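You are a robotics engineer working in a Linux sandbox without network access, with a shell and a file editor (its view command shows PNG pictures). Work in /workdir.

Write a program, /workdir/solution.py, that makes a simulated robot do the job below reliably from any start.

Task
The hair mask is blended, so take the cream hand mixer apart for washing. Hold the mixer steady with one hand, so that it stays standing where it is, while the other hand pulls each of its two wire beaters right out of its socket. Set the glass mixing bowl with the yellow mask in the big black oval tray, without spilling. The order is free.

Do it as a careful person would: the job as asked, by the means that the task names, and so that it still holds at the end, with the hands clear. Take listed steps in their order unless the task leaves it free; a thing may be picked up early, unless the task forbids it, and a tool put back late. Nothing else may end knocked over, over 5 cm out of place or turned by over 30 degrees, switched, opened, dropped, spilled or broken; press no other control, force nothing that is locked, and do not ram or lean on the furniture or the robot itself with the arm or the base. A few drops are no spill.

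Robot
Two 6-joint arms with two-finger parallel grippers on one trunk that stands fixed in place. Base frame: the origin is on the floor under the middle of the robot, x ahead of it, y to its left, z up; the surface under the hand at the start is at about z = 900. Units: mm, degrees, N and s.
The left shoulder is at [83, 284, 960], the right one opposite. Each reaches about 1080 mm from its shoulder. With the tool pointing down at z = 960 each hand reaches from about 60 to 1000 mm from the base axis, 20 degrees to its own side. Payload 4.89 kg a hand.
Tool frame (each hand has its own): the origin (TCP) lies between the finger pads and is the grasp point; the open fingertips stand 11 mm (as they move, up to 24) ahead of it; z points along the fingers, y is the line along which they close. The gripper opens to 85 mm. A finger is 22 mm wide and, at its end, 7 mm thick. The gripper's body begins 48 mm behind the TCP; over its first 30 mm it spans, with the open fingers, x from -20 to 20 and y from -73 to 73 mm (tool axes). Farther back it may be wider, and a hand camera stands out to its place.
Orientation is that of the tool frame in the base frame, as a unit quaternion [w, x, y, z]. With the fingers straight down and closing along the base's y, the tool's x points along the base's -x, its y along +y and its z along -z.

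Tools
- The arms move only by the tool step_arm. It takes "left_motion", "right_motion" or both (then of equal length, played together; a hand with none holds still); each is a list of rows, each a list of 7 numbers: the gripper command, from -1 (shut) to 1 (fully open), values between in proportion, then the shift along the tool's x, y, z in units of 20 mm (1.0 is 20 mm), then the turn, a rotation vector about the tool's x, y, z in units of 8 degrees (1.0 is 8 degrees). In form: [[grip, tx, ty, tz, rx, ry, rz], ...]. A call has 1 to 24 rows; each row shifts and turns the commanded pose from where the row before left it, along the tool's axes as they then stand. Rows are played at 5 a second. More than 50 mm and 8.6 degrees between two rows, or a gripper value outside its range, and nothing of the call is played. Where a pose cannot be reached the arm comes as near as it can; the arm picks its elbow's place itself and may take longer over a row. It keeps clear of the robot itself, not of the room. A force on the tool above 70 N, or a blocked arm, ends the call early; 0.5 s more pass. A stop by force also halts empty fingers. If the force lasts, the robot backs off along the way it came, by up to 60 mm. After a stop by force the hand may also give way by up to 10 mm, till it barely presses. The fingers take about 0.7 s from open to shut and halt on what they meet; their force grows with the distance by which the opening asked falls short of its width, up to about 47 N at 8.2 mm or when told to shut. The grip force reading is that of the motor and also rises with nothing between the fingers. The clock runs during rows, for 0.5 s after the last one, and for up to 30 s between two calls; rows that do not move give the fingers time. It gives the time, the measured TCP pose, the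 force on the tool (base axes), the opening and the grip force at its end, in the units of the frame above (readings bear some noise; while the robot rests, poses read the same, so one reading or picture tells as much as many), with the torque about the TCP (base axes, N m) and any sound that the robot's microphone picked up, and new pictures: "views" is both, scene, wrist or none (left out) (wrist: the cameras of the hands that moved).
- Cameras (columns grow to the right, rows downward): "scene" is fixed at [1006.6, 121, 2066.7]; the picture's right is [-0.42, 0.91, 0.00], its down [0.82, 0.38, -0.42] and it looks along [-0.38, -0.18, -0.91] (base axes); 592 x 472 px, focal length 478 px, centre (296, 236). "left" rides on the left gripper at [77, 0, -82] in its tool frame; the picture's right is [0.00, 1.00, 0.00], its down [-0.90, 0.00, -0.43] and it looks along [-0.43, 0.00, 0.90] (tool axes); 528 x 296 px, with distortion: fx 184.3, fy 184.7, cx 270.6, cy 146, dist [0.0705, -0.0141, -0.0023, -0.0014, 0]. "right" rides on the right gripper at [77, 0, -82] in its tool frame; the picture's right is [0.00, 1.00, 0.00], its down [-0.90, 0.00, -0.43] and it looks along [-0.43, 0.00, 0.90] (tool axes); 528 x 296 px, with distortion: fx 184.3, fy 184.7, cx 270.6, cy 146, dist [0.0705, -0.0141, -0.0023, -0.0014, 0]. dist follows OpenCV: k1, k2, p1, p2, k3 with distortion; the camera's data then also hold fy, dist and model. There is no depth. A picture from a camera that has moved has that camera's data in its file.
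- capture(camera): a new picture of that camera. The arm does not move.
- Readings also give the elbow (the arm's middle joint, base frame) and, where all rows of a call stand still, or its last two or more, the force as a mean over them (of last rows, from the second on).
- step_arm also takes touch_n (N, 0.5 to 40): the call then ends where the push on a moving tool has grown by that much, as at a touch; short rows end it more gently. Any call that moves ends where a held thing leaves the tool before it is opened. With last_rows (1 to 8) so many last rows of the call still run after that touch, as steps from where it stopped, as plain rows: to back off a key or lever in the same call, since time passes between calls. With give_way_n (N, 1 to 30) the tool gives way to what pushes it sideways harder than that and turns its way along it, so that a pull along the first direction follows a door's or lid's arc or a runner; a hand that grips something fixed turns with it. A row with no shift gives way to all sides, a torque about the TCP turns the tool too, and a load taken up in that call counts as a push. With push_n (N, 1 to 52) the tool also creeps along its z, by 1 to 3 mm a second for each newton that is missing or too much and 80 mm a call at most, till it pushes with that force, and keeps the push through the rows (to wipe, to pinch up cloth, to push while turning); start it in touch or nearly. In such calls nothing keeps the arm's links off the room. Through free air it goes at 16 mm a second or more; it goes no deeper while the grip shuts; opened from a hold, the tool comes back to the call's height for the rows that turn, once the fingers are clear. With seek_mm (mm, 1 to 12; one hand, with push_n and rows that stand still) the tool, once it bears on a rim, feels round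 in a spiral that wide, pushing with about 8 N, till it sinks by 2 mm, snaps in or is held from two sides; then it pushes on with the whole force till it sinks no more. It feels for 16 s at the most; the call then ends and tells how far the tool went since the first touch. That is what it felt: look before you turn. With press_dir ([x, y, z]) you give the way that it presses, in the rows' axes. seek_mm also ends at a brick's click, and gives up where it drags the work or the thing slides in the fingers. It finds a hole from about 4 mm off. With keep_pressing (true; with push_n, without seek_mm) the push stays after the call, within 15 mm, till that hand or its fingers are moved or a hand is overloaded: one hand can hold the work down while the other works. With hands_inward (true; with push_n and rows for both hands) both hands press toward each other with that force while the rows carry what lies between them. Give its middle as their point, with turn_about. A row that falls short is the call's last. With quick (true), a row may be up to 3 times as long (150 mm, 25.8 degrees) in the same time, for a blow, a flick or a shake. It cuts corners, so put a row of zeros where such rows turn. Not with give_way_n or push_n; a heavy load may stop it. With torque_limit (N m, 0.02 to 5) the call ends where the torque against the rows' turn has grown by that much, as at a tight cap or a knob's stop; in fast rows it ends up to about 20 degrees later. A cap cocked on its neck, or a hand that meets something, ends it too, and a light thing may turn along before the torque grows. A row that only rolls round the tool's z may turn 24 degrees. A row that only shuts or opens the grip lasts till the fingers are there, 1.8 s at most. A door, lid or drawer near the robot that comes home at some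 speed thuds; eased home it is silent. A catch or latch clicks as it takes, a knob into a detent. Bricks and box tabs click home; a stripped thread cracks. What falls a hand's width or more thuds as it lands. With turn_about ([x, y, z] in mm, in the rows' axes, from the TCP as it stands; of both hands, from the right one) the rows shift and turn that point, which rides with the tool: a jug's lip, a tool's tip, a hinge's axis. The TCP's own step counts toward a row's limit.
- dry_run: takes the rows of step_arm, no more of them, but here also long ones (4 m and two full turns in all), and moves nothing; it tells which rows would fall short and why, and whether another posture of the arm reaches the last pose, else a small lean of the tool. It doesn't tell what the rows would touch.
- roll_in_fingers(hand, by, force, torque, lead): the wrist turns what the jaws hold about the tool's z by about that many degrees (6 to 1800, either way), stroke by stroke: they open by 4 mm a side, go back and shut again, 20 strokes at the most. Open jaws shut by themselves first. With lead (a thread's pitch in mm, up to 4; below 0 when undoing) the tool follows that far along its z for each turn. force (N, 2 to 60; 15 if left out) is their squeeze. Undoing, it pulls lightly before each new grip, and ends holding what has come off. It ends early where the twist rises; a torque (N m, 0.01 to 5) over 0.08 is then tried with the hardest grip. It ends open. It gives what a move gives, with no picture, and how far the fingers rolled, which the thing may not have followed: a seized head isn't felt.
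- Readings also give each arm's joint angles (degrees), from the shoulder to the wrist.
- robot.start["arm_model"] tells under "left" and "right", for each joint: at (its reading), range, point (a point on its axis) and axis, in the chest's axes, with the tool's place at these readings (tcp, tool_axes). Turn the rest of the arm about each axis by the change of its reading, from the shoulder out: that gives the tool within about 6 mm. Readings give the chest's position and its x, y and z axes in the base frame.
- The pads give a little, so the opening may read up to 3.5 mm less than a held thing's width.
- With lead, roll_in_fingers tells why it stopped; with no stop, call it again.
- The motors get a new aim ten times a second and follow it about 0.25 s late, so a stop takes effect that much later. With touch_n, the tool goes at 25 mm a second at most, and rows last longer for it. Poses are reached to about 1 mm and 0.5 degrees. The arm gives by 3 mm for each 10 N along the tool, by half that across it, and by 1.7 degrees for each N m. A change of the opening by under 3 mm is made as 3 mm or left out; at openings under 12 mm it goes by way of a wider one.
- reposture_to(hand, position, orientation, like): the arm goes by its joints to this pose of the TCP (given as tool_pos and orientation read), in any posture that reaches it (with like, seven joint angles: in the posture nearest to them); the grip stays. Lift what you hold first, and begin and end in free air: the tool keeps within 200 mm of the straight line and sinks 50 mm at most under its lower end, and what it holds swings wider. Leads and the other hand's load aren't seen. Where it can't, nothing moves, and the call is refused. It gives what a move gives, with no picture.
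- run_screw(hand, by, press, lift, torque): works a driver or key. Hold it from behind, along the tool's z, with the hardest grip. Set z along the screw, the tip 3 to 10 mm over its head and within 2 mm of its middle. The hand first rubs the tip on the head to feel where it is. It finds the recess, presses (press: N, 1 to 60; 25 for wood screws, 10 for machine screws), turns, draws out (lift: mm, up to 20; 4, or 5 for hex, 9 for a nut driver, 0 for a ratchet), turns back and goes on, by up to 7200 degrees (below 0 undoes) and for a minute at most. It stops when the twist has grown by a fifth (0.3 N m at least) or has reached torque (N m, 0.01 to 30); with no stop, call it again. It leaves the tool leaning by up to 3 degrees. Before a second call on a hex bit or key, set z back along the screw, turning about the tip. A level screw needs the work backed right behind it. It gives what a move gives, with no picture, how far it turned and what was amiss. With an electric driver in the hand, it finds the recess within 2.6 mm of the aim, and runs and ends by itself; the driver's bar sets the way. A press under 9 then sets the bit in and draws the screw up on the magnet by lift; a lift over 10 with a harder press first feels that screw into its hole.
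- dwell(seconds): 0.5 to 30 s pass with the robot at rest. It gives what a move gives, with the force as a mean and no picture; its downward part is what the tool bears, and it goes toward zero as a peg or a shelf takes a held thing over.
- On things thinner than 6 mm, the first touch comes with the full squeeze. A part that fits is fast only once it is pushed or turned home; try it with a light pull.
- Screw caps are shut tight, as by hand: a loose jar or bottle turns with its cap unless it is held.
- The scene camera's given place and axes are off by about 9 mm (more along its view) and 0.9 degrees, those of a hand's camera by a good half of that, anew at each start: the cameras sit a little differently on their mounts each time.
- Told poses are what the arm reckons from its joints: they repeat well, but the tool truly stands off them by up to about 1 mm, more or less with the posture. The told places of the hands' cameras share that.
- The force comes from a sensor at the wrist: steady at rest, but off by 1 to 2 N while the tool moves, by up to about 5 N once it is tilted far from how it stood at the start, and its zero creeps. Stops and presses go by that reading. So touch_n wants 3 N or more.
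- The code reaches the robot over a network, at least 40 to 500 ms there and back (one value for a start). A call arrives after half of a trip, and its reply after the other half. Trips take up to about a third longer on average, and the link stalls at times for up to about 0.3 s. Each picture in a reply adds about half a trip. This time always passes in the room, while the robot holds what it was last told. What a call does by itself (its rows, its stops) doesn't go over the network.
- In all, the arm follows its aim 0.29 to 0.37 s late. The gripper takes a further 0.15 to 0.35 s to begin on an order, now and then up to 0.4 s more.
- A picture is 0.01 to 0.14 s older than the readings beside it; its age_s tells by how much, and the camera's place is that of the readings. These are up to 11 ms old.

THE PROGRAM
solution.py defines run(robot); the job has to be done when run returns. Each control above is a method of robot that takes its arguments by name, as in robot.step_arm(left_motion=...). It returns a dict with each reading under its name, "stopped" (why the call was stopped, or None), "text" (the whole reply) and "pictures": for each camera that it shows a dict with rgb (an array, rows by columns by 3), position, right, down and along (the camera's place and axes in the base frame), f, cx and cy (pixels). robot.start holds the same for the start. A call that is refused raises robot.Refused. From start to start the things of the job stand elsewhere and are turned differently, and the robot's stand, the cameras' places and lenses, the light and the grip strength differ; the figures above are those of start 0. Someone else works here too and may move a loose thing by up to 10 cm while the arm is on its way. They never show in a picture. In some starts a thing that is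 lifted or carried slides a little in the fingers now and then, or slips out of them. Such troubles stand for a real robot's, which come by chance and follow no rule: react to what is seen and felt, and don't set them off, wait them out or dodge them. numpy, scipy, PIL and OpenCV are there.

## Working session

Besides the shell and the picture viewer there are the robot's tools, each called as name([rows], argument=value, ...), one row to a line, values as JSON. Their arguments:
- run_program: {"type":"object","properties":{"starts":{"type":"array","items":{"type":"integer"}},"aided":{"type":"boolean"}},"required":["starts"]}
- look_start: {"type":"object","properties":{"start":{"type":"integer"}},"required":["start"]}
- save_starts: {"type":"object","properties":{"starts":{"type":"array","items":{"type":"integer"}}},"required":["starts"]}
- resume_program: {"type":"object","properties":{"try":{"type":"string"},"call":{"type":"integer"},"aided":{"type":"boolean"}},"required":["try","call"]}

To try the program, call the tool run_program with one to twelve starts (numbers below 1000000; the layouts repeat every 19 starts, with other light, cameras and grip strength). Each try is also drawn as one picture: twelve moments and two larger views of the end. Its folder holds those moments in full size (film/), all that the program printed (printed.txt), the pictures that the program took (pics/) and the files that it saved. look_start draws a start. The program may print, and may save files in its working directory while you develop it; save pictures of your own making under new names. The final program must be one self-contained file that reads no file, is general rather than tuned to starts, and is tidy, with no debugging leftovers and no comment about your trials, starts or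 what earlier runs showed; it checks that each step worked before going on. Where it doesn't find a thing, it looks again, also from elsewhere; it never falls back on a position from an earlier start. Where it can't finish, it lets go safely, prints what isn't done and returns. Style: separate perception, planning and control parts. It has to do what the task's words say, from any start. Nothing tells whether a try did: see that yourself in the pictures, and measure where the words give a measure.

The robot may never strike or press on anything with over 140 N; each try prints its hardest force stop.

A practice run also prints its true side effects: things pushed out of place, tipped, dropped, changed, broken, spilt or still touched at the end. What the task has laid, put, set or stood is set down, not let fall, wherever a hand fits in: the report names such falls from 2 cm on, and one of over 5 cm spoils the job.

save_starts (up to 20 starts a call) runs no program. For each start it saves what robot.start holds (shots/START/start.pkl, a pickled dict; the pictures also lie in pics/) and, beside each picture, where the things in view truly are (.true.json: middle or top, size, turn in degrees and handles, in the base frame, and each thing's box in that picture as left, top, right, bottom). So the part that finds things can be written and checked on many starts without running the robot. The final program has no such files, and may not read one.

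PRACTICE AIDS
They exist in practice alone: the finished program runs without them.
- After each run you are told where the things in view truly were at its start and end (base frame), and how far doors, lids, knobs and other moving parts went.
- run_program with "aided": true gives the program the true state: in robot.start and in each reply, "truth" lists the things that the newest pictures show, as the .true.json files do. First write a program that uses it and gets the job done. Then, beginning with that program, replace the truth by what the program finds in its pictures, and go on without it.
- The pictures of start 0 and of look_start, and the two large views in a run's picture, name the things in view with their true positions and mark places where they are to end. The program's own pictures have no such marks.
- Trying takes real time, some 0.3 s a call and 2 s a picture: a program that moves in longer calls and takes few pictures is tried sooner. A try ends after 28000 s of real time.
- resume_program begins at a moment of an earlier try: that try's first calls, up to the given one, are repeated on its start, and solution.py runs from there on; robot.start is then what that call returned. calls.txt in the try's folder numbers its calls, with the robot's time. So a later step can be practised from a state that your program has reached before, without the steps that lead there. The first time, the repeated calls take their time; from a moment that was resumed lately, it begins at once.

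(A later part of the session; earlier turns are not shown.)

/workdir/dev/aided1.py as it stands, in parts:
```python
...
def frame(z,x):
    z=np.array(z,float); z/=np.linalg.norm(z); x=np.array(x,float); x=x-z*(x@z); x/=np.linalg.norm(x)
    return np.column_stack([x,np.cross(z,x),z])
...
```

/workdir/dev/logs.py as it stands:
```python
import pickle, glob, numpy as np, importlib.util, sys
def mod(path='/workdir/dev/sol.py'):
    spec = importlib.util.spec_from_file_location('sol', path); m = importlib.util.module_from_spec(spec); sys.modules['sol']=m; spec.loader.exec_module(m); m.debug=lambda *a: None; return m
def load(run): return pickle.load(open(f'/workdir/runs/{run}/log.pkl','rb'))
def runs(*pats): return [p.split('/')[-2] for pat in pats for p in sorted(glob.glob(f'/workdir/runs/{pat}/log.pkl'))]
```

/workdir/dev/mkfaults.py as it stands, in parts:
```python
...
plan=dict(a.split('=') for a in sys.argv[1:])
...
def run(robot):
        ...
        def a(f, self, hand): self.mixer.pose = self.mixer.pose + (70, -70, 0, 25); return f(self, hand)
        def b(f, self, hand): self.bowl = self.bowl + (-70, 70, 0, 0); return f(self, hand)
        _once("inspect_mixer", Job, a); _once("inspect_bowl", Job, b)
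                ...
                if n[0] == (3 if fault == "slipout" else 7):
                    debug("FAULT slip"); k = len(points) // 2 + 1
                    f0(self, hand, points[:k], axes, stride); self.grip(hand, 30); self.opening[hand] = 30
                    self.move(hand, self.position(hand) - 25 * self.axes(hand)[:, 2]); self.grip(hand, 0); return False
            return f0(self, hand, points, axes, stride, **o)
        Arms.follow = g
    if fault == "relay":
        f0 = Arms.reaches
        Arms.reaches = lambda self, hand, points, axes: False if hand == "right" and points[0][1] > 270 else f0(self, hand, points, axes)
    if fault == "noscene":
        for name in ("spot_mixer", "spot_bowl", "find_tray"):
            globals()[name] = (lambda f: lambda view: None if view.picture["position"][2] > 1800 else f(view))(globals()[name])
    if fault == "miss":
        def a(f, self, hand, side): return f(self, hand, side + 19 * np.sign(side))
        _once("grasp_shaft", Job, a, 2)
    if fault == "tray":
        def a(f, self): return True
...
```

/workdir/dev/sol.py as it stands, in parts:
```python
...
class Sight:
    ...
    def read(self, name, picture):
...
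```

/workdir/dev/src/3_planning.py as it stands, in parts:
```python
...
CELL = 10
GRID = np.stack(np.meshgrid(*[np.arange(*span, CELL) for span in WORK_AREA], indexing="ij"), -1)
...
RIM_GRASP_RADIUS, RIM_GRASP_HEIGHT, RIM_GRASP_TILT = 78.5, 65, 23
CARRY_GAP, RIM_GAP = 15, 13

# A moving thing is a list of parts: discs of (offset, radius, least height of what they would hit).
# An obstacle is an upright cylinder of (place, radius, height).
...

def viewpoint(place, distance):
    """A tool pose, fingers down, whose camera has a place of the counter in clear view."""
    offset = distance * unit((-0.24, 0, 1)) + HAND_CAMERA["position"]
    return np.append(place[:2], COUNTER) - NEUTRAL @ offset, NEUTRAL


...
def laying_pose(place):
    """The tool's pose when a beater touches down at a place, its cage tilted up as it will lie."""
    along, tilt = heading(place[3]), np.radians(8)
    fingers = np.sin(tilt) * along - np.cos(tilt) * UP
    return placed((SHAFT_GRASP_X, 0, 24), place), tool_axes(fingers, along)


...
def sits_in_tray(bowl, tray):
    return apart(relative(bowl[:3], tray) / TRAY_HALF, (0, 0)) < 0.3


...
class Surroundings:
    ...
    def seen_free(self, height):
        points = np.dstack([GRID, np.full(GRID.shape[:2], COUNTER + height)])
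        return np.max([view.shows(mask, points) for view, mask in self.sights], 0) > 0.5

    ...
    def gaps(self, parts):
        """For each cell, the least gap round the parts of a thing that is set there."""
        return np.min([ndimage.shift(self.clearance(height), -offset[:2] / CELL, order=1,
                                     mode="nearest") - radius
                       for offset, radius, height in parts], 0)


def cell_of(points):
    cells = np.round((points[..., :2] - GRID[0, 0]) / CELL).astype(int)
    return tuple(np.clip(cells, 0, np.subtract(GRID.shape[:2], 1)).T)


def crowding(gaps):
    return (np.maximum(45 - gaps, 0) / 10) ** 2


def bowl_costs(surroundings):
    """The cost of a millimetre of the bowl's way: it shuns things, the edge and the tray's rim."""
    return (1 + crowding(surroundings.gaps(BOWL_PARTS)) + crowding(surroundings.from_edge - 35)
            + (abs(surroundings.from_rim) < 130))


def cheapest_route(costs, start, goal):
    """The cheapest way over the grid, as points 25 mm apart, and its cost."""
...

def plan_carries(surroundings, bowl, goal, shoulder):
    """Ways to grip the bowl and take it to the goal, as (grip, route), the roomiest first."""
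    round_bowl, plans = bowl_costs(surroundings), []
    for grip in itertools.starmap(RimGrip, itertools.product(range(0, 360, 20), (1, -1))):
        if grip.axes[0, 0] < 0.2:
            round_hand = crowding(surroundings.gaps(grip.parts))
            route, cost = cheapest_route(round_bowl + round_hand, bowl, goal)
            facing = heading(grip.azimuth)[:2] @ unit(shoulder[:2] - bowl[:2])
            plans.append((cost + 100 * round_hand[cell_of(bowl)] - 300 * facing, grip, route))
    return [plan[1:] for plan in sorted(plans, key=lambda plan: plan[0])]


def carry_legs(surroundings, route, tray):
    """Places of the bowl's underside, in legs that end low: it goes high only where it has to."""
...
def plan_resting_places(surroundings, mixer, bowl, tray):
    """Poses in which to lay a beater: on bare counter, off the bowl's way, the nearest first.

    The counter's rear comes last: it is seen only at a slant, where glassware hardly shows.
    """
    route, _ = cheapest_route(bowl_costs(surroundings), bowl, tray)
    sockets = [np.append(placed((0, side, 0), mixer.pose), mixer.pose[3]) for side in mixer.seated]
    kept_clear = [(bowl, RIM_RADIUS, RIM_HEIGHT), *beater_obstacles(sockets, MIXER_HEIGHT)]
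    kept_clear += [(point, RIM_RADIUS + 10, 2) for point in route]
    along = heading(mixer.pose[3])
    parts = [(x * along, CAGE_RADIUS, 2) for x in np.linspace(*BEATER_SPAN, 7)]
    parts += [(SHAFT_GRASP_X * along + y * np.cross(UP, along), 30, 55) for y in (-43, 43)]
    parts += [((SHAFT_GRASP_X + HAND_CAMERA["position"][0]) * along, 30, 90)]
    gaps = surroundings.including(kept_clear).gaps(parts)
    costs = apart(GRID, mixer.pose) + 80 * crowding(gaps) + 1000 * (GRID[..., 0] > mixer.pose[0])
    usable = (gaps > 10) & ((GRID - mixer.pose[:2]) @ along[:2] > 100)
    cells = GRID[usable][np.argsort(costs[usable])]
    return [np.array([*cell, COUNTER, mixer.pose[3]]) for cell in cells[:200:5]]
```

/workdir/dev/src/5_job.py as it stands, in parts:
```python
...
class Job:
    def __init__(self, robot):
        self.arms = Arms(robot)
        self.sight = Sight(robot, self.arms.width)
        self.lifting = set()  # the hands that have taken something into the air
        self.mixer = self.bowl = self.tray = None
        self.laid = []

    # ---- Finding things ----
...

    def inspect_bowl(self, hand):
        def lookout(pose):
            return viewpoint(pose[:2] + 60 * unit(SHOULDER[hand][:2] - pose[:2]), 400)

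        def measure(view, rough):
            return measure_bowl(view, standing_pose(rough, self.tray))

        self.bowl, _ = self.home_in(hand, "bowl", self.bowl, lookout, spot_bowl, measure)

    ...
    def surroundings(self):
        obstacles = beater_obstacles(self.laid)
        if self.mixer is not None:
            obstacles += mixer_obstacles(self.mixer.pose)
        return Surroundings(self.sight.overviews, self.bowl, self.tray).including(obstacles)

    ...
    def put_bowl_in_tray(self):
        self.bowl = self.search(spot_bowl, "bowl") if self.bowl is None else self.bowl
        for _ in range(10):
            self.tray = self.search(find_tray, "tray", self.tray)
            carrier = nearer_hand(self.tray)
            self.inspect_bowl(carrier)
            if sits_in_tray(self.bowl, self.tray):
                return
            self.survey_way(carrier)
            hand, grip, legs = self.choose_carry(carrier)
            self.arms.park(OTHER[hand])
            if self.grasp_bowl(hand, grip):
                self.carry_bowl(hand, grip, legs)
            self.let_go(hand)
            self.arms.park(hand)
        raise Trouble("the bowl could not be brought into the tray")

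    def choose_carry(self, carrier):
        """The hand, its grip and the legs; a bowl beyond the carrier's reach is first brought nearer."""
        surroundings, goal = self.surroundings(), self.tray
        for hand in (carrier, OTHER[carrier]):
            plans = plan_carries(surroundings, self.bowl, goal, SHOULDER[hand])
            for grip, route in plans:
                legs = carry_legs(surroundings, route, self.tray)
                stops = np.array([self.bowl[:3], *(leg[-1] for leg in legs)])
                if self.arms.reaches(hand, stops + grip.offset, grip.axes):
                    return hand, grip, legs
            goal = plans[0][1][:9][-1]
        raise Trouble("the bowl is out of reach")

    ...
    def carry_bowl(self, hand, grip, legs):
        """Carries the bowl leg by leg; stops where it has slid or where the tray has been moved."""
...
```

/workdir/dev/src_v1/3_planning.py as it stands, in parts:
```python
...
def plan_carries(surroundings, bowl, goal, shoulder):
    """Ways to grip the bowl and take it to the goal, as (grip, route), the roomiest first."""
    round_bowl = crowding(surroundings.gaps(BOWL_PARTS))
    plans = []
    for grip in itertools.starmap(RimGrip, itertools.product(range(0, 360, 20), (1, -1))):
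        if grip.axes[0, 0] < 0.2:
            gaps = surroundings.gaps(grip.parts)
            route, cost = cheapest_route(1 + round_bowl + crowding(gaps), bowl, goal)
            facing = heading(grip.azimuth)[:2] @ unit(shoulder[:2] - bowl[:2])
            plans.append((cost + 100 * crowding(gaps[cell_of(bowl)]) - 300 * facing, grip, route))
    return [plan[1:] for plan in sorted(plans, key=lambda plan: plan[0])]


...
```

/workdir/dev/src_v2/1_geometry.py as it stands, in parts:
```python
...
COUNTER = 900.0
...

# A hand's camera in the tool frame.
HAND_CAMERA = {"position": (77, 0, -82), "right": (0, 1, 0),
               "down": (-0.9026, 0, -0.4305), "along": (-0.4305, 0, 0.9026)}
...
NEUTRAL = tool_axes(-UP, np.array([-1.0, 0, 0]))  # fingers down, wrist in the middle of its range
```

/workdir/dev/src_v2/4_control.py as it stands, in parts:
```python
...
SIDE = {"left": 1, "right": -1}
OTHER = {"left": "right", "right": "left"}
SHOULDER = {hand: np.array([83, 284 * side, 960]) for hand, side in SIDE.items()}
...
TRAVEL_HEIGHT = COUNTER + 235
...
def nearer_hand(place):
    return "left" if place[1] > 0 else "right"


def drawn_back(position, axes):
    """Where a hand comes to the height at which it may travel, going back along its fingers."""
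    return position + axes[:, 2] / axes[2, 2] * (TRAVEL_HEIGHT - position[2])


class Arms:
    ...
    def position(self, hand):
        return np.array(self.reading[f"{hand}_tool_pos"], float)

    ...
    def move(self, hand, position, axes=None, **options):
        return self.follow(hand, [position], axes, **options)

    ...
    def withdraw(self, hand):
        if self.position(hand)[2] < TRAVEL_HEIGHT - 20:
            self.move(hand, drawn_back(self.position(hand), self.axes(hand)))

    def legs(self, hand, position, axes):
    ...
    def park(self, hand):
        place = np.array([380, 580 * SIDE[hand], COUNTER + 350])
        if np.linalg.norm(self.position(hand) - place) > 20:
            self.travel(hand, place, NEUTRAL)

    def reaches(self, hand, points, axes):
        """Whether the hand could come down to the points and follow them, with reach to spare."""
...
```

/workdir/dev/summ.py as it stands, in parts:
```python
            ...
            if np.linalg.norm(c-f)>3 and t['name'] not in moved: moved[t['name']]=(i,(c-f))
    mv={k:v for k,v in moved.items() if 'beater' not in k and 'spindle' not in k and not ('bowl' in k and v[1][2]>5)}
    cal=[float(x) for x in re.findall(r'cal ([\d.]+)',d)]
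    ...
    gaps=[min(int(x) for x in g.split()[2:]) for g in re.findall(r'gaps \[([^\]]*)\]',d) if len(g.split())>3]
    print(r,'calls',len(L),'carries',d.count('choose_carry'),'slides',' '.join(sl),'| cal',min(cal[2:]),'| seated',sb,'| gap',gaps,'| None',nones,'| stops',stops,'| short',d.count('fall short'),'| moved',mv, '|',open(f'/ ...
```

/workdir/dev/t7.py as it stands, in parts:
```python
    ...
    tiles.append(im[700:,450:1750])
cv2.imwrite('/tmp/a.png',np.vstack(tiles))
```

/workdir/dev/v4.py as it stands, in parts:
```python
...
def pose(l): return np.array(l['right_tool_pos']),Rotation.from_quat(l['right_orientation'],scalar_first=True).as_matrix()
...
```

```bash
cd /workdir/dev && python - <<'E'
def edit(p,*pairs):
    s=open(p).read()
    for a,b in pairs:
        assert s.count(a)==1,(p,a,s.count(a))
        s=s.replace(a,b)
    open(p,'w').write(s)
edit('src/1_geometry.py',
('''# A hand's camera in the tool frame.
''','''# The left arm's upright first axis (the right arm mirrors it), and its wrist's offsets.
ARM_BASE, WRIST_ASIDE, WRIST_BEHIND = (60, 420), 133, 142

# A hand's camera in the tool frame.
'''))
edit('src/3_planning.py',
('''CARRY_GAP, RIM_GAP = 15, 13
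''','''CARRY_GAP, RIM_GAP = 15, 13
MAX_SWING = 47  # turned farther outward, an arm brings its shoulder's housing to the counter's edge
'''),
('''def viewpoint(place, distance):''','''def swings_clear(positions, axes):
    """Whether the tool gets to these poses without the arm turning too far outward."""
    wrists = positions - WRIST_BEHIND * axes[:, 2]
    x, y = wrists[..., 0] - ARM_BASE[0], abs(wrists[..., 1]) - ARM_BASE[1]
    swing = np.arctan2(y, x) + np.arcsin(WRIST_ASIDE / np.maximum(np.hypot(x, y), WRIST_ASIDE))
    return np.degrees(swing) < MAX_SWING


def viewpoint(place, distance):'''),
('''    return np.append(place[:2], COUNTER) - NEUTRAL @ offset, NEUTRAL
''','''    position = np.append(place[:2], COUNTER) - NEUTRAL @ offset
    while not swings_clear(position, NEUTRAL):
        position[0] += CELL
    return position, NEUTRAL
'''),
('''    usable = (gaps > 10) & ((GRID - mixer.pose[:2]) @ along[:2] > 100)
''','''    tool, axes = laying_pose(np.array([0, 0, COUNTER, mixer.pose[3]]))
    usable = ((gaps > 10) & ((GRID - mixer.pose[:2]) @ along[:2] > 100)
              & swings_clear(grid_at(0) + tool, axes))
'''),
('''        points = np.dstack([GRID, np.full(GRID.shape[:2], COUNTER + height)])
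''','''        points = grid_at(COUNTER + height)
'''),
('''def swings_clear(''','''def grid_at(z):
    return np.dstack([GRID, np.full(GRID.shape[:2], z)])


def cell_of(points):
    cells = np.round((points[..., :2] - GRID[0, 0]) / CELL).astype(int)
    return tuple(np.clip(cells, 0, np.subtract(GRID.shape[:2], 1)).T)


def swings_clear('''),
('''def cell_of(points):
    cells = np.round((points[..., :2] - GRID[0, 0]) / CELL).astype(int)
    return tuple(np.clip(cells, 0, np.subtract(GRID.shape[:2], 1)).T)


def crowding''','''def crowding'''),
('''        if grip.axes[0, 0] < 0.2:
            round_hand = crowding(surroundings.gaps(grip.parts))
''','''        gaps = surroundings.gaps(grip.parts)
        if grip.axes[0, 0] < 0.2 and gaps[cell_of(bowl)] > 0:
            round_hand = crowding(gaps)
'''),
('''def plan_carries(surroundings, bowl, goal, shoulder):''','''def plan_staging_place(surroundings, bowl, tray):
    """A place 200 mm along the bowl's way, for one hand to hand the bowl on to the other."""
    route, _ = cheapest_route(bowl_costs(surroundings), bowl, tray)
    return route[:9][-1]


def plan_carries(surroundings, bowl, goal, shoulder):'''))
edit('src/4_control.py',
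("np.array([380, 580 * SIDE[hand], COUNTER + 350])","np.array([420, 570 * SIDE[hand], COUNTER + 350])"),
('''        if self.position(hand)[2] < TRAVEL_HEIGHT - 20:
            self.move(hand, drawn_back(self.position(hand), self.axes(hand)))
''','''        """Rises to the travel height along the fingers, and straight up where that falls short."""
        for axes in (self.axes(hand), NEUTRAL):
            if self.position(hand)[2] < TRAVEL_HEIGHT - 20:
                self.move(hand, drawn_back(self.position(hand), axes))
'''))
edit('src/5_job.py',
('''        self.laid = []
''','''        self.laid = []  # the poses of the beaters on the counter
        self.failed_grips = []
'''),
('''    def inspect_bowl(self, hand):
        def lookout(pose):''','''    def inspect_bowl(self):
        hand = nearer_hand(self.bowl)

        def lookout(pose):'''),
('''            carrier = nearer_hand(self.tray)
            self.inspect_bowl(carrier)
            if sits_in_tray(self.bowl, self.tray):
                return
''','''            self.inspect_bowl()
            if sits_in_tray(self.bowl, self.tray):
                return
            carrier = nearer_hand(self.tray)
            self.arms.park(OTHER[carrier])
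'''),
('''                self.carry_bowl(hand, grip, legs)
''','''                self.carry_bowl(hand, grip, legs)
            else:
                self.failed_grips.append(grip)
'''),
('''        surroundings, goal = self.surroundings(), self.tray
        for hand in (carrier, OTHER[carrier]):
            plans = plan_carries(surroundings, self.bowl, goal, SHOULDER[hand])
            for grip, route in plans:
                legs = carry_legs(surroundings, route, self.tray)
                stops = np.array([self.bowl[:3], *(leg[-1] for leg in legs)])
                if self.arms.reaches(hand, stops + grip.offset, grip.axes):
                    return hand, grip, legs
            goal = plans[0][1][:9][-1]
''','''        surroundings = self.surroundings()
        halfway = plan_staging_place(surroundings, self.bowl, self.tray)
        for hand, goal in ((carrier, self.tray), (OTHER[carrier], halfway)):
            plans = plan_carries(surroundings, self.bowl, goal, SHOULDER[hand])
            for grip, route in sorted(plans, key=lambda plan: self.failed_grips.count(plan[0])):
                legs = carry_legs(surroundings, route, self.tray)
                stops = np.array([self.bowl[:3], *(leg[-1] for leg in legs)])
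                if self.arms.reaches(hand, stops + grip.offset, grip.axes):
                    return hand, grip, legs
'''))
s=open('mkfaults.py').read()
s=s.replace("def b(f, self, hand): self.bowl = self.bowl + (-70, 70, 0, 0); return f(self, hand)","def b(f, self): self.bowl = self.bowl + (-70, 70, 0, 0); return f(self)")
s=s.replace('hand == "right" and points[0][1] > 270','hand == "right" and points[0][0] > 440 and points[0][1] > 200')
open('mkfaults.py','w').write(s)
s=open('summ.py').read()
s=s.replace("'| short',d.count('fall short')","'| short',d.count('fall short'),'| reach',sum('out of reach' in R.get('text','') for n,k,R in L),'| leant',sum('leant' in R.get('text','') for n,k,R in L),'| pan',min(min(R['left_joint angles'][0],R['right_joint angles'][0]) for n,k,R in L if 'left_joint angles' in R),'| places',re.findall(r'choose_resting_place \\[ *(\\d+)\\.? +(\\d+)',d),'| top',max([int(x) for l in re.findall('choose_carry.*',d) for x in re.findall(r'\\], (\\d+)\\)',l)]+[0])")
s=s.replace("if 'beater' not in k and","if k!='lid' and 'beater' not in k and").replace("not ('bowl' in k and v[1][2]>5)","not ('bowl' in k and v[1][2]>0.5)")
open('summ.py','w').write(s)
E
./build.sh && python mkfaults.py 5003=relay 5001=late
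```

```text
(no output)
```

run_program(starts=[5003,5006,5007,5005,5004,5001,41,40], aided=true)

```text
start 5003: the program ran to its end; ended at 184 s after 117 calls; force stops 0; side effects: none; picture: runs/016_start5003/film.png
truly, at the start (base frame, mm): hand mixer middle [554.0, 167.0, 988.0], turned -88.0 degrees; glass mixing bowl middle [622.0, 348.0, 937.0], turned 92.0 degrees; black tray top [758.0, -324.0, 904.0], turned -28.0 degrees; left beater middle [524.0, 292.0, 1051.0], turned 90.0 degrees; right beater middle [567.0, 292.0, 1051.0], turned 90.0 degrees; mixer eject button middle [545.0, 103.0, 1044.0], slid to -0.0 (shut 0.0, open 7.0); mixer speed slider middle [542.0, 101.0, 1001.0], slid to -0.0 (shut 0.0, open 24.0); green lid of the storage pot middle [555.0, 535.0, 962.0], turned -84.0 degrees; white storage pot middle [555.0, 535.0, 933.0], turned -84.0 degrees; brown lid of the conditioner jar middle [790.0, 423.0, 987.0], turned 120.0 degrees
truly, at the end (base frame, mm): hand mixer middle [554.0, 167.0, 988.0], turned -90.0 degrees; glass mixing bowl middle [762.0, -314.0, 941.0], turned 91.0 degrees; black tray top [758.0, -324.0, 904.0], turned -28.0 degrees; green lid of the storage pot middle [555.0, 535.0, 962.0], turned -84.0 degrees; right beater middle [398.0, 600.0, 912.0], turned -160.0 degrees; left beater middle [325.0, 513.0, 912.0], turned -18.0 degrees; white storage pot middle [555.0, 535.0, 933.0], turned -84.0 degrees; spoon middle [585.0, 705.0, 909.0], turned -82.0 degrees; silicone spatula middle [518.0, 810.0, 906.0], turned -87.0 degrees; comb middle [310.0, -310.0, 902.0], turned -95.0 degrees
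truly, parts that move: mixer eject button slides from 0 (shut) to 7 (open) mm: -0 at the start, -0 to -0 on the way, -0 at the end; mixer speed slider slides from 0 (shut) to 24 (open) mm: -0 at the start, -0 to -0 on the way, -0 at the end; left mixer spindle turns from 0 (shut) to 360 (open) degrees: -0 at the start, -0 to -0 on the way, 0 at the end; right mixer spindle turns from 0 (shut) to 360 (open) degrees: 0 at the start, 0 to 0 on the way, -0 at the end; microwave door turns from 0 (shut) to 100 (open) degrees: 0 at the start, 0 to 0 on the way, 0 at the end

start 5006: the program ran to its end; ended at 154 s after 90 calls; force stops 0; side effects: none; picture: runs/016_start5006/film.png
truly, at the start (base frame, mm): hand mixer middle [554.0, 167.0, 988.0], turned -88.0 degrees; left mixer spindle middle [524.0, 217.0, 1051.0], turned to -0.0 degrees (shut 0.0, open 360.0); right mixer spindle middle [567.0, 217.0, 1051.0], turned to 0.0 degrees (shut 0.0, open 360.0); glass mixing bowl middle [554.0, 356.0, 937.0], turned 163.0 degrees; black tray top [758.0, -324.0, 904.0], turned -28.0 degrees; mixer eject button middle [545.0, 103.0, 1044.0], slid to -0.0 (shut 0.0, open 7.0); mixer speed slider middle [542.0, 101.0, 1001.0], slid to -0.0 (shut 0.0, open 24.0); green lid of the storage pot middle [555.0, 535.0, 962.0], turned -84.0 degrees; left beater middle [524.0, 292.0, 1051.0], turned 90.0 degrees; right beater middle [567.0, 292.0, 1051.0], turned 90.0 degrees; white storage pot middle [555.0, 535.0, 933.0], turned -84.0 degrees; spoon middle [585.0, 705.0, 909.0], turned -82.0 degrees; brown lid of the conditioner jar middle [790.0, 423.0, 987.0], turned 120.0 degrees; silicone spatula middle [518.0, 810.0, 906.0], turned -87.0 degrees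; jar of deep conditioner middle [790.0, 423.0, 945.0], turned 120.0 degrees; measuring jug middle [765.0, 725.0, 972.0], turned -125.0 degrees
truly, at the end (base frame, mm): hand mixer middle [553.0, 168.0, 988.0], turned -90.0 degrees; left mixer spindle middle [523.0, 218.0, 1051.0], turned to -0.0 degrees (shut 0.0, open 360.0); right mixer spindle middle [566.0, 218.0, 1051.0], turned to 0.0 degrees (shut 0.0, open 360.0); glass mixing bowl middle [755.0, -321.0, 941.0], turned 163.0 degrees; black tray top [758.0, -324.0, 904.0], turned -28.0 degrees; green lid of the storage pot middle [555.0, 535.0, 962.0], turned -84.0 degrees; right beater middle [387.0, 583.0, 912.0], turned -161.0 degrees; left beater middle [322.0, 513.0, 912.0], turned -17.0 degrees; white storage pot middle [555.0, 535.0, 933.0], turned -84.0 degrees; spoon middle [585.0, 705.0, 909.0], turned -82.0 degrees; silicone spatula middle [518.0, 810.0, 906.0], turned -87.0 degrees; comb middle [310.0, -310.0, 902.0], turned -95.0 degrees
truly, parts that move: left mixer spindle turns from 0 (shut) to 360 (open) degrees: -0 at the start, -0 to -0 on the way, -0 at the end; right mixer spindle turns from 0 (shut) to 360 (open) degrees: 0 at the start, 0 to 0 on the way, 0 at the end; mixer eject button slides from 0 (shut) to 7 (open) mm: -0 at the start, -0 to -0 on the way, -0 at the end; mixer speed slider slides from 0 (shut) to 24 (open) mm: -0 at the start, -0 to -0 on the way, -0 at the end

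start 5007: the program ran to its end; ended at 179 s after 110 calls; force stops 0; side effects: none; picture: runs/016_start5007/film.png
truly, at the start (base frame, mm): hand mixer middle [554.0, 167.0, 988.0], turned -88.0 degrees; glass mixing bowl middle [591.0, 347.0, 937.0], turned -95.0 degrees; black tray top [758.0, -324.0, 904.0], turned -28.0 degrees; left beater middle [524.0, 292.0, 1051.0], turned 90.0 degrees; right beater middle [567.0, 292.0, 1051.0], turned 90.0 degrees; mixer eject button middle [545.0, 103.0, 1044.0], slid to -0.0 (shut 0.0, open 7.0); mixer speed slider middle [542.0, 101.0, 1001.0], slid to -0.0 (shut 0.0, open 24.0); green lid of the storage pot middle [555.0, 535.0, 962.0], turned -84.0 degrees; white storage pot middle [555.0, 535.0, 933.0], turned -84.0 degrees
truly, at the end (base frame, mm): hand mixer middle [552.0, 167.0, 988.0], turned -90.0 degrees; left mixer spindle middle [522.0, 218.0, 1051.0], turned to -0.0 degrees (shut 0.0, open 360.0); right mixer spindle middle [565.0, 217.0, 1051.0], turned to 0.0 degrees (shut 0.0, open 360.0); glass mixing bowl middle [389.0, 291.0, 937.0], turned -93.0 degrees; black tray top [758.0, -324.0, 904.0], turned -28.0 degrees; left beater middle [325.0, 523.0, 912.0], turned -19.0 degrees; green lid of the storage pot middle [555.0, 535.0, 962.0], turned -84.0 degrees; right beater middle [400.0, 604.0, 912.0], turned -165.0 degrees; white storage pot middle [555.0, 535.0, 933.0], turned -84.0 degrees; spoon middle [585.0, 705.0, 909.0], turned -82.0 degrees; silicone spatula middle [518.0, 810.0, 906.0], turned -87.0 degrees
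truly, parts that move: mixer eject button slides from 0 (shut) to 7 (open) mm: -0 at the start, -0 to -0 on the way, -0 at the end; mixer speed slider slides from 0 (shut) to 24 (open) mm: -0 at the start, -0 to -0 on the way, -0 at the end; left mixer spindle turns from 0 (shut) to 360 (open) degrees: -0 at the start, -0 to -0 on the way, -0 at the end; right mixer spindle turns from 0 (shut) to 360 (open) degrees: 0 at the start, 0 to 0 on the way, 0 at the end
Not done: set the bowl in the tray (the bowl could not be measured).

start 5005: the program ran to its end; ended at 155 s after 93 calls; force stops 0; side effects: none; picture: runs/016_start5005/film.png
truly, at the start (base frame, mm): hand mixer middle [554.0, 167.0, 988.0], turned -88.0 degrees; left mixer spindle middle [524.0, 217.0, 1051.0], turned to -0.0 degrees (shut 0.0, open 360.0); glass mixing bowl middle [629.0, 342.0, 937.0], turned -94.0 degrees; black tray top [758.0, -324.0, 904.0], turned -28.0 degrees; left beater middle [524.0, 292.0, 1051.0], turned 90.0 degrees; right beater middle [567.0, 292.0, 1051.0], turned 90.0 degrees; mixer eject button middle [545.0, 103.0, 1044.0], slid to -0.0 (shut 0.0, open 7.0); mixer speed slider middle [542.0, 101.0, 1001.0], slid to -0.0 (shut 0.0, open 24.0); green lid of the storage pot middle [555.0, 535.0, 962.0], turned -84.0 degrees; white storage pot middle [555.0, 535.0, 933.0], turned -84.0 degrees; comb middle [310.0, -310.0, 902.0], turned -95.0 degrees; brown lid of the conditioner jar middle [790.0, 423.0, 987.0], turned 120.0 degrees
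truly, at the end (base frame, mm): hand mixer middle [554.0, 168.0, 988.0], turned -90.0 degrees; left mixer spindle middle [524.0, 218.0, 1051.0], turned to -0.0 degrees (shut 0.0, open 360.0); right mixer spindle middle [567.0, 218.0, 1051.0], turned to 0.0 degrees (shut 0.0, open 360.0); glass mixing bowl middle [776.0, -301.0, 941.0], turned -91.0 degrees; black tray top [758.0, -324.0, 904.0], turned -28.0 degrees; green lid of the storage pot middle [555.0, 535.0, 962.0], turned -84.0 degrees; right beater middle [396.0, 574.0, 912.0], turned -160.0 degrees; left beater middle [325.0, 512.0, 912.0], turned -18.0 degrees; white storage pot middle [555.0, 535.0, 933.0], turned -84.0 degrees; spoon middle [585.0, 705.0, 909.0], turned -82.0 degrees; silicone spatula middle [518.0, 810.0, 906.0], turned -87.0 degrees
truly, parts that move: left mixer spindle turns from 0 (shut) to 360 (open) degrees: -0 at the start, -0 to -0 on the way, -0 at the end; mixer eject button slides from 0 (shut) to 7 (open) mm: -0 at the start, -0 to -0 on the way, -0 at the end; mixer speed slider slides from 0 (shut) to 24 (open) mm: -0 at the start, -0 to -0 on the way, -0 at the end; right mixer spindle turns from 0 (shut) to 360 (open) degrees: 0 at the start, 0 to 0 on the way, 0 at the end

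start 5004: the program ran to its end; ended at 162 s after 94 calls; force stops 0; side effects: none; picture: runs/016_start5004/film.png
truly, at the start (base frame, mm): hand mixer middle [554.0, 167.0, 988.0], turned -88.0 degrees; left mixer spindle middle [524.0, 217.0, 1051.0], turned to -0.0 degrees (shut 0.0, open 360.0); right mixer spindle middle [567.0, 217.0, 1051.0], turned to 0.0 degrees (shut 0.0, open 360.0); glass mixing bowl middle [623.0, 351.0, 937.0], turned -87.0 degrees; black tray top [758.0, -324.0, 904.0], turned -28.0 degrees; right beater middle [567.0, 292.0, 1051.0], turned 90.0 degrees; left beater middle [524.0, 292.0, 1051.0], turned 90.0 degrees; green lid of the storage pot middle [555.0, 535.0, 962.0], turned -84.0 degrees; white storage pot middle [555.0, 535.0, 933.0], turned -84.0 degrees; mixer eject button middle [545.0, 103.0, 1044.0], slid to -0.0 (shut 0.0, open 7.0); brown lid of the conditioner jar middle [790.0, 423.0, 987.0], turned 120.0 degrees; mixer speed slider middle [542.0, 101.0, 1001.0], slid to -0.0 (shut 0.0, open 24.0); jar of deep conditioner middle [790.0, 423.0, 945.0], turned 120.0 degrees; spoon middle [585.0, 705.0, 909.0], turned -82.0 degrees
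truly, at the end (base frame, mm): hand mixer middle [553.0, 167.0, 988.0], turned -90.0 degrees; left mixer spindle middle [523.0, 217.0, 1051.0], turned to -0.0 degrees (shut 0.0, open 360.0); right mixer spindle middle [566.0, 217.0, 1051.0], turned to 0.0 degrees (shut 0.0, open 360.0); glass mixing bowl middle [736.0, -327.0, 941.0], turned -89.0 degrees; black tray top [758.0, -324.0, 904.0], turned -28.0 degrees; green lid of the storage pot middle [555.0, 535.0, 962.0], turned -84.0 degrees; right beater middle [396.0, 565.0, 912.0], turned -157.0 degrees; left beater middle [323.0, 514.0, 912.0], turned -17.0 degrees; white storage pot middle [555.0, 535.0, 933.0], turned -84.0 degrees; spoon middle [585.0, 705.0, 909.0], turned -82.0 degrees; silicone spatula middle [518.0, 810.0, 906.0], turned -87.0 degrees; comb middle [310.0, -310.0, 902.0], turned -95.0 degrees
truly, parts that move: left mixer spindle turns from 0 (shut) to 360 (open) degrees: -0 at the start, -0 to -0 on the way, -0 at the end; right mixer spindle turns from 0 (shut) to 360 (open) degrees: 0 at the start, 0 to 0 on the way, 0 at the end; mixer eject button slides from 0 (shut) to 7 (open) mm: -0 at the start, -0 to -0 on the way, -0 at the end; mixer speed slider slides from 0 (shut) to 24 (open) mm: -0 at the start, -0 to -0 on the way, -0 at the end

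start 5001: the program ran to its end; ended at 195 s after 115 calls; force stops 0; side effects: none; picture: runs/016_start5001/film.png
truly, at the start (base frame, mm): hand mixer middle [554.0, 167.0, 988.0], turned -88.0 degrees; glass mixing bowl middle [546.0, 357.0, 937.0], turned 8.0 degrees; black tray top [758.0, -324.0, 904.0], turned -28.0 degrees; left beater middle [524.0, 292.0, 1051.0], turned 90.0 degrees; right beater middle [567.0, 292.0, 1051.0], turned 90.0 degrees; mixer eject button middle [545.0, 103.0, 1044.0], slid to -0.0 (shut 0.0, open 7.0); mixer speed slider middle [542.0, 101.0, 1001.0], slid to -0.0 (shut 0.0, open 24.0); green lid of the storage pot middle [555.0, 535.0, 962.0], turned -84.0 degrees; white storage pot middle [555.0, 535.0, 933.0], turned -84.0 degrees; comb middle [310.0, -310.0, 902.0], turned -95.0 degrees
truly, at the end (base frame, mm): hand mixer middle [554.0, 167.0, 988.0], turned -89.0 degrees; left mixer spindle middle [524.0, 217.0, 1051.0], turned to 0.0 degrees (shut 0.0, open 360.0); glass mixing bowl middle [779.0, -324.0, 941.0], turned 9.0 degrees; black tray top [758.0, -324.0, 904.0], turned -28.0 degrees; green lid of the storage pot middle [555.0, 535.0, 962.0], turned -84.0 degrees; right beater middle [397.0, 583.0, 912.0], turned -161.0 degrees; left beater middle [324.0, 512.0, 912.0], turned -16.0 degrees; white storage pot middle [555.0, 535.0, 933.0], turned -84.0 degrees; spoon middle [585.0, 705.0, 909.0], turned -82.0 degrees; silicone spatula middle [518.0, 810.0, 906.0], turned -87.0 degrees; comb middle [310.0, -310.0, 902.0], turned -95.0 degrees
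truly, parts that move: mixer eject button slides from 0 (shut) to 7 (open) mm: -0 at the start, -0 to -0 on the way, -0 at the end; mixer speed slider slides from 0 (shut) to 24 (open) mm: -0 at the start, -0 to -0 on the way, -0 at the end; left mixer spindle turns from 0 (shut) to 360 (open) degrees: -0 at the start, -0 to -0 on the way, 0 at the end; right mixer spindle turns from 0 (shut) to 360 (open) degrees: 0 at the start, 0 to 0 on the way, -0 at the end; microwave door turns from 0 (shut) to 100 (open) degrees: 0 at the start, 0 to 0 on the way, 0 at the end

start 41: the program ran to its end; ended at 246 s after 135 calls; force stops 0; side effects: none; picture: runs/016_start41/film.png
truly, at the start (base frame, mm): hand mixer middle [604.0, 167.0, 988.0], turned -88.0 degrees; left mixer spindle middle [574.0, 217.0, 1051.0], turned to -0.0 degrees (shut 0.0, open 360.0); right mixer spindle middle [617.0, 217.0, 1051.0], turned to 0.0 degrees (shut 0.0, open 360.0); glass mixing bowl middle [662.0, 339.0, 937.0], turned -172.0 degrees; black tray top [808.0, -324.0, 904.0], turned -28.0 degrees; left beater middle [574.0, 292.0, 1051.0], turned 90.0 degrees; right beater middle [617.0, 292.0, 1051.0], turned 90.0 degrees; green lid of the storage pot middle [605.0, 535.0, 962.0], turned -84.0 degrees; white storage pot middle [605.0, 535.0, 933.0], turned -84.0 degrees; brown lid of the conditioner jar middle [840.0, 423.0, 987.0], turned 120.0 degrees; mixer eject button middle [595.0, 103.0, 1044.0], slid to -0.0 (shut 0.0, open 7.0); jar of deep conditioner middle [840.0, 423.0, 945.0], turned 120.0 degrees; spoon middle [635.0, 705.0, 909.0], turned -82.0 degrees; mixer speed slider middle [592.0, 101.0, 1001.0], slid to -0.0 (shut 0.0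, open 24.0); silicone spatula middle [568.0, 810.0, 906.0], turned -87.0 degrees; measuring jug middle [815.0, 725.0, 972.0], turned -125.0 degrees
truly, at the end (base frame, mm): hand mixer middle [603.0, 167.0, 988.0], turned -90.0 degrees; right mixer spindle middle [616.0, 217.0, 1051.0], turned to 0.0 degrees (shut 0.0, open 360.0); glass mixing bowl middle [801.0, -341.0, 941.0], turned -170.0 degrees; black tray top [808.0, -324.0, 904.0], turned -28.0 degrees; right beater middle [449.0, 575.0, 912.0], turned -160.0 degrees; green lid of the storage pot middle [605.0, 535.0, 962.0], turned -84.0 degrees; left beater middle [370.0, 512.0, 912.0], turned -21.0 degrees; white storage pot middle [605.0, 535.0, 933.0], turned -84.0 degrees; spoon middle [635.0, 705.0, 909.0], turned -82.0 degrees; silicone spatula middle [568.0, 810.0, 906.0], turned -87.0 degrees; comb middle [360.0, -310.0, 902.0], turned -95.0 degrees
truly, parts that move: left mixer spindle turns from 0 (shut) to 360 (open) degrees: -0 at the start, -0 to -0 on the way, -0 at the end; right mixer spindle turns from 0 (shut) to 360 (open) degrees: 0 at the start, 0 to 0 on the way, 0 at the end; mixer eject button slides from 0 (shut) to 7 (open) mm: -0 at the start, -0 to -0 on the way, -0 at the end; mixer speed slider slides from 0 (shut) to 24 (open) mm: -0 at the start, -0 to -0 on the way, -0 at the end; microwave door turns from 0 (shut) to 100 (open) degrees: 0 at the start, 0 to 0 on the way, 0 at the end

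start 40: the program ran to its end; ended at 158 s after 90 calls; force stops 0; side effects: none; picture: runs/016_start40/film.png
truly, at the start (base frame, mm): hand mixer middle [554.0, 167.0, 988.0], turned -88.0 degrees; left mixer spindle middle [524.0, 217.0, 1051.0], turned to -0.0 degrees (shut 0.0, open 360.0); glass mixing bowl middle [572.0, 334.0, 937.0], turned -94.0 degrees; black tray top [758.0, -324.0, 904.0], turned -28.0 degrees; left beater middle [524.0, 292.0, 1051.0], turned 90.0 degrees; right beater middle [567.0, 292.0, 1051.0], turned 90.0 degrees; mixer eject button middle [545.0, 103.0, 1044.0], slid to -0.0 (shut 0.0, open 7.0); mixer speed slider middle [542.0, 101.0, 1001.0], slid to -0.0 (shut 0.0, open 24.0); green lid of the storage pot middle [555.0, 535.0, 962.0], turned -84.0 degrees; white storage pot middle [555.0, 535.0, 933.0], turned -84.0 degrees
truly, at the end (base frame, mm): hand mixer middle [555.0, 168.0, 988.0], turned -90.0 degrees; left mixer spindle middle [524.0, 218.0, 1051.0], turned to -0.0 degrees (shut 0.0, open 360.0); right mixer spindle middle [567.0, 218.0, 1051.0], turned to 0.0 degrees (shut 0.0, open 360.0); glass mixing bowl middle [749.0, -325.0, 941.0], turned -93.0 degrees; black tray top [758.0, -324.0, 904.0], turned -28.0 degrees; green lid of the storage pot middle [555.0, 535.0, 962.0], turned -84.0 degrees; right beater middle [386.0, 605.0, 912.0], turned -160.0 degrees; left beater middle [324.0, 524.0, 912.0], turned -19.0 degrees; white storage pot middle [555.0, 535.0, 933.0], turned -84.0 degrees; spoon middle [585.0, 705.0, 909.0], turned -82.0 degrees; silicone spatula middle [518.0, 810.0, 906.0], turned -87.0 degrees; comb middle [310.0, -310.0, 902.0], turned -95.0 degrees
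truly, parts that move: left mixer spindle turns from 0 (shut) to 360 (open) degrees: -0 at the start, -0 to -0 on the way, -0 at the end; mixer eject button slides from 0 (shut) to 7 (open) mm: -0 at the start, -0 to -0 on the way, -0 at the end; mixer speed slider slides from 0 (shut) to 24 (open) mm: -0 at the start, -0 to -0 on the way, -0 at the end; right mixer spindle turns from 0 (shut) to 360 (open) degrees: 0 at the start, 0 to 0 on the way, 0 at the end
```

```bash
cd /workdir/dev && python summ.py '016*'; sed -n '/#50 /,$p' ../runs/016_start5007/dbg.txt | cut -c1-170 | grep -v '  cal' | head -90
```

```text
016_start40 calls 91 carries 1 slides 0 0.5 1.0 2.0 2.5 2.5 7.0 | cal 0.53 | seated ['[21.5, -21.5] [0.54, 0.45]', '[] [0.09, 0.28]'] | gap [37] | None ['fault', 'measure_beater'] | stops [] | short 0 | reach 0 | leant 0 | pan -45.8 | places [('320', '460'), ('390', '540')] | top 954 | moved {} | 
016_start41 calls 136 carries 3 slides 0.0 8.5 2.0 1.0 3.5 14.5 1.0 1.5 1.5 | cal 0.57 | seated ['[21.5, -21.5] [0.55, 0.49]', '[] [0.17, 0.26]'] | gap [37, 37, 108] | None ['fault'] | stops [] | short 2 | reach 0 | leant 0 | pan -43.0 | places [('370', '450'), ('450', '510')] | top 954 | moved {} | 
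016_start5001 calls 116 carries 2 slides 2.0 2.5 2.5 3.0 2.0 0.5 2.5 | cal 0.57 | seated ['[21.5, -21.5] [0.61, 0.59]', '[21.5, -21.5] [0.55, 0.55]', '[] [0.15, 0.21]'] | gap [38, 37] | None ['measure_bowl'] | stops [] | short 0 | reach 1 | leant 0 | pan -43.7 | places [('320', '450'), ('400', '530')] | top 954 | moved {} | 
016_start5003 calls 118 carries 2 slides 0 2.5 0.0 0.0 0 2.0 0.5 0.0 0.0 | cal 0.64 | seated ['[21.5, -21.5] [0.61, 0.57]', '[] [0.1, 0.3]'] | gap [24, 44] | None [] | stops [] | short 0 | reach 1 | leant 0 | pan -44.9 | places [('320', '450'), ('400', '540')] | top 954 | moved {} | 
016_start5004 calls 95 carries 1 slides 0.5 0.0 2.0 1.0 1.0 0.5 1.0 | cal 0.49 | seated ['[21.5, -21.5] [0.49, 0.47]', '[] [0.09, 0.21]'] | gap [17] | None ['fault'] | stops [] | short 2 | reach 0 | leant 0 | pan -46.7 | places [('320', '450'), ('400', '500')] | top 954 | moved {'mixer speed slider': (22, array([-3.,  1.,  0.]))} | 
016_start5005 calls 94 carries 1 slides 0.5 1.5 1.0 2.0 1.5 1.0 0.5 | cal 0.57 | seated ['[21.5, -21.5] [0.61, 0.59]', '[] [0.08, 0.28]'] | gap [7] | None ['fault'] | stops [] | short 1 | reach 0 | leant 0 | pan -44.4 | places [('320', '450'), ('400', '510')] | top 954 | moved {} | 
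016_start5006 calls 91 carries 1 slides 0.0 1.0 1.5 1.5 0.5 0.0 0.0 | cal 0.59 | seated ['[21.5, -21.5] [0.52, 0.54]', '[] [0.07, 0.17]'] | gap [42] | None ['fault', 'measure_beater'] | stops [] | short 0 | reach 0 | leant 0 | pan -44.6 | places [('320', '450'), ('390', '520')] | top 954 | moved {} | 
016_start5007 calls 111 carries 1 slides 0 0.0 2.0 | cal 0.64 | seated ['[21.5, -21.5] [0.5, 0.48]', '[] [0.22, 0.23]'] | gap [37] | None ['fault', 'measure_bowl', 'measure_bowl', 'measure_bowl', 'measure_bowl', 'measure_bowl', 'measure_bowl'] | stops ['the arm was blocked (upper arm on the other arm); the comman', 'the arm was blocked (arm near the other arm); the commanded '] | short 0 | reach 24 | leant 0 | pan -44.5 | places [('320', '460'), ('400', '540')] | top 954 | moved {'mixer speed slider': (22, array([-3.,  1., -1.])), 'mixer eject button': (37, array([-3.,  1.,  0.]))} | Not done: set the bowl in the tray (the bowl could not be measured).
   #50 right 19 t 101.6 [419.4, -569.9, 1248.8] F [0.3, 0.2, -0.4] w 85.2 
   #51 capture scene
find_tray [ 744.4 -330.5  900.   153.4] [0.65]
   #52 left 8 t 104.7 [508.9, 354.1, 1207.0] F [-0.4, 0.0, 0.5] w 84.8 
   #53 capture left
spot_bowl [590.8 351.8 900.    0. ] 
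measure_bowl [591.3 348.5 899.4   0. ] [0.67]
   #54 left 8 t 107.9 [419.4, 570.1, 1250.4] F [0.9, -0.6, 0.5] w 84.8 
   #55 right 15 t 112.0 [380.4, 9.1, 1225.5] F [0.0, -0.1, 0.2] w 85.2 
   #56 capture right
   #57 dry_run every row is in reach
choose_carry ('right', RimGrip(azimuth=180, turn=1), [([591, 348, 915], 915), ([443, 343, 915], 915), ([370, 202, 915], 915), ([404, 42, 915], 915), ([460, -34, 915], 915
gaps [ 24  40  37  37  40  51  51  45  44  45  51  60  53  48  47  47  53  51  47  47  53  51  45  51  55  60  82  87 101 117 127 122 125 131 145 147 162 177 181 178 178 
   #58 right 14 t 117.1 [441.0, 348.1, 1133.8] F [0.7, 1.6, -0.3] w 85.2 
   #59 right 1 t 119.1 [441.0, 348.0, 1134.0] F [0.5, 1.4, -0.7] w 36.0 
   #60 capture right
measure_bowl [591.  347.3 901.3  -0. ] [0.55]
   #61 right 5 t 121.5 [486.0, 347.2, 1031.4] F [0.1, 1.5, 0.0] w 36.0 
   #62 capture right
measure_bowl [591.3 346.8 901.2  -0. ] [0.6]
   #63 right 7 t 126.1 [512.3, 347.2, 965.8] F [0.3, 1.5, -0.4] w 36.0 
   #64 capture right
   #65 right 1 t 129.3 [513.4, 347.2, 965.1] F [0.5, 1.4, -0.8] w 4.0 
   #66 capture right
   #67 right 3 t 131.3 [511.5, 348.6, 981.3] F [0.7, 1.1, -4.6] w 4.0 
   #68 capture right
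measure_slide 0 
   #69 right 9 t 134.5 [364.4, 342.5, 979.0] F [0.6, 1.9, -4.7] w 4.0 
   #70 capture right
measure_slide 0.0 
   #71 right 9 t 136.7 [310.4, 289.2, 980.8] F [0.9, 1.8, -4.9] w 4.0 
   #72 capture right
measure_slide 2.0 
   #73 right 22 t 138.8 [310.7, 289.1, 976.7] F [0.8, 1.5, -4.8] w 4.0 
   #74 right 1 t 140.5 [311.1, 289.1, 977.2] F [2.3, 1.6, 1.1] w 30.8 
   #75 right 6 t 141.4 [311.0, 289.0, 976.8] F [1.0, 1.2, -0.3] w 30.8 stopped in row 1 (left hand): the arm was blocked (upper arm on the other arm); the comman
   #76 right 6 t 142.7 [311.3, 289.2, 1013.1] F [0.2, 1.6, -0.6] w 30.8 stopped in row 3 (left hand): the arm was blocked (arm near the other arm); the commanded 
   #77 right 5 t 143.9 [301.9, 289.2, 1034.1] F [0.9, 1.5, -0.6] w 30.8 
   #78 right 5 t 146.0 [301.5, 289.2, 1033.6] F [1.0, 1.6, -0.5] w 30.8 
   #79 right 22 t 147.9 [301.5, 289.1, 1033.5] F [1.0, 1.7, -0.5] w 85.2 
   #80 capture scene
find_tray [ 744.3 -330.3  900.   153.5] [0.65]
   #81 left 9 t 150.8 [321.4, 313.6, 1211.6] F [0.4, 0.2, 0.5] w 84.8 
   #82 capture left
spot_bowl [394.4 317.3 900.    0. ] 
measure_bowl None [0.33]
   #83 capture scene
spot_bowl [373.  278.7 900.    0. ] 
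   #84 left 3 t 153.2 [321.8, 313.9, 1211.5] F [0.3, 0.3, 0.1] w 84.8 
   #85 capture left
spot_bowl [392.  317.5 900.    0. ] 
measure_bowl None [0.34]
   #86 capture scene
spot_bowl [372.9 278.2 900.    0. ] 
   #87 left 3 t 155.4 [321.8, 313.9, 1211.4] F [0.4, 0.2, 0.3] w 84.8 
   #88 capture left
spot_bowl [393.  316.5 900.    0. ] 
measure_bowl None [0.34]
   #89 capture scene
spot_bowl [372.8 278.3 900.    0. ] 
   #90 left 3 t 157.8 [321.8, 313.9, 1211.5] F [0.0, 0.1, 0.1] w 84.8 
   #91 capture left
spot_bowl [393.5 316.9 900.    0. ] 
measure_bowl None [0.32]
   #92 capture scene
spot_bowl [372.7 278.6 900.    0. ] 
   #93 left 3 t 160.4 [321.8, 313.9, 1211.5] F [0.3, -0.1, 0.4] w 84.8 
   #94 capture left
spot_bowl [393.6 317.2 900.    0. ] 
measure_bowl None [0.33]
   #95 capture scene
spot_bowl [372.5 279.1 900.    0. ] 
   #96 left 3 t 162.6 [321.8, 313.9, 1211.5] F [0.7, -0.1, 0.4] w 84.8 
   #97 capture left
spot_bowl [393.3 317.4 900.    0. ] 
measure_bowl None [0.33]
   #98 capture scene
spot_bowl [373.1 279.2 900.    0. ] 
   #99 right 5 t 165.0 [301.3, 289.0, 1034.6] F [0.9, 1.2, -0.6] w 85.2 
   #100 right 5 t 166.2 [301.3, 289.0, 1034.5] F [0.6, 1.6, -0.6] w 85.2 
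   #101 left 9 t 168.6 [415.3, 555.8, 1247.4] F [-0.1, -1.2, 0.6] w 84.8 
   #102 right 5 t 169.8 [299.2, 289.1, 1038.9] F [1.0, 1.4, -0.2] w 85.2 
   #103 right 5 t 171.0 [299.0, 289.0, 1040.3] F [0.8, 1.6, -0.5] w 85.2 
   #104 right 22 t 172.2 [300.6, 276.5, 1043.2] F [0.3, 1.9, -0.4] w 85.2 
   #105 capture scene
spot_mixer [529.2 216.1 900.   90.8] 
   #106 right 5 t 174.6 [300.8, 276.5, 1043.1] F [0.3, 1.8, -0.3] w 85.2 
   #107 right 5 t 175.7 [300.8, 276.5, 1043.1] F [0.6, 1.7, -0.3] w 85.2 
   #108 right 5 t 176.9 [300.7, 276.5, 1043.1] F [0.6, 1.6, -0.5] w 85.2 
   #109 right 5 t 178.1 [300.7, 276.5, 1043.1] F [0.5, 1.7, -0.4] w 85.2 
```

```bash
cd /workdir/dev && python - <<'E'
from logs import *
import cv2
L=load('016_start5007'); ims=[]
for i,(n,k,R) in enumerate(L):
    if n=='capture' and i>52 and k['camera']!='scene':
        im=R['pictures'][k['camera']]['rgb'][...,::-1].copy(); cv2.putText(im,f"{i} {k['camera']}",(5,15),0,.5,(255,255,255),1); ims.append(im)
ims=[ims[0]]+ims[7:12]
cv2.imwrite('/tmp/a.png',cv2.resize(np.vstack([np.hstack(ims[j:j+2]) for j in (0,2,4)]),None,fx=1.3,fy=1.3))
E
```

```text
(no output)
```

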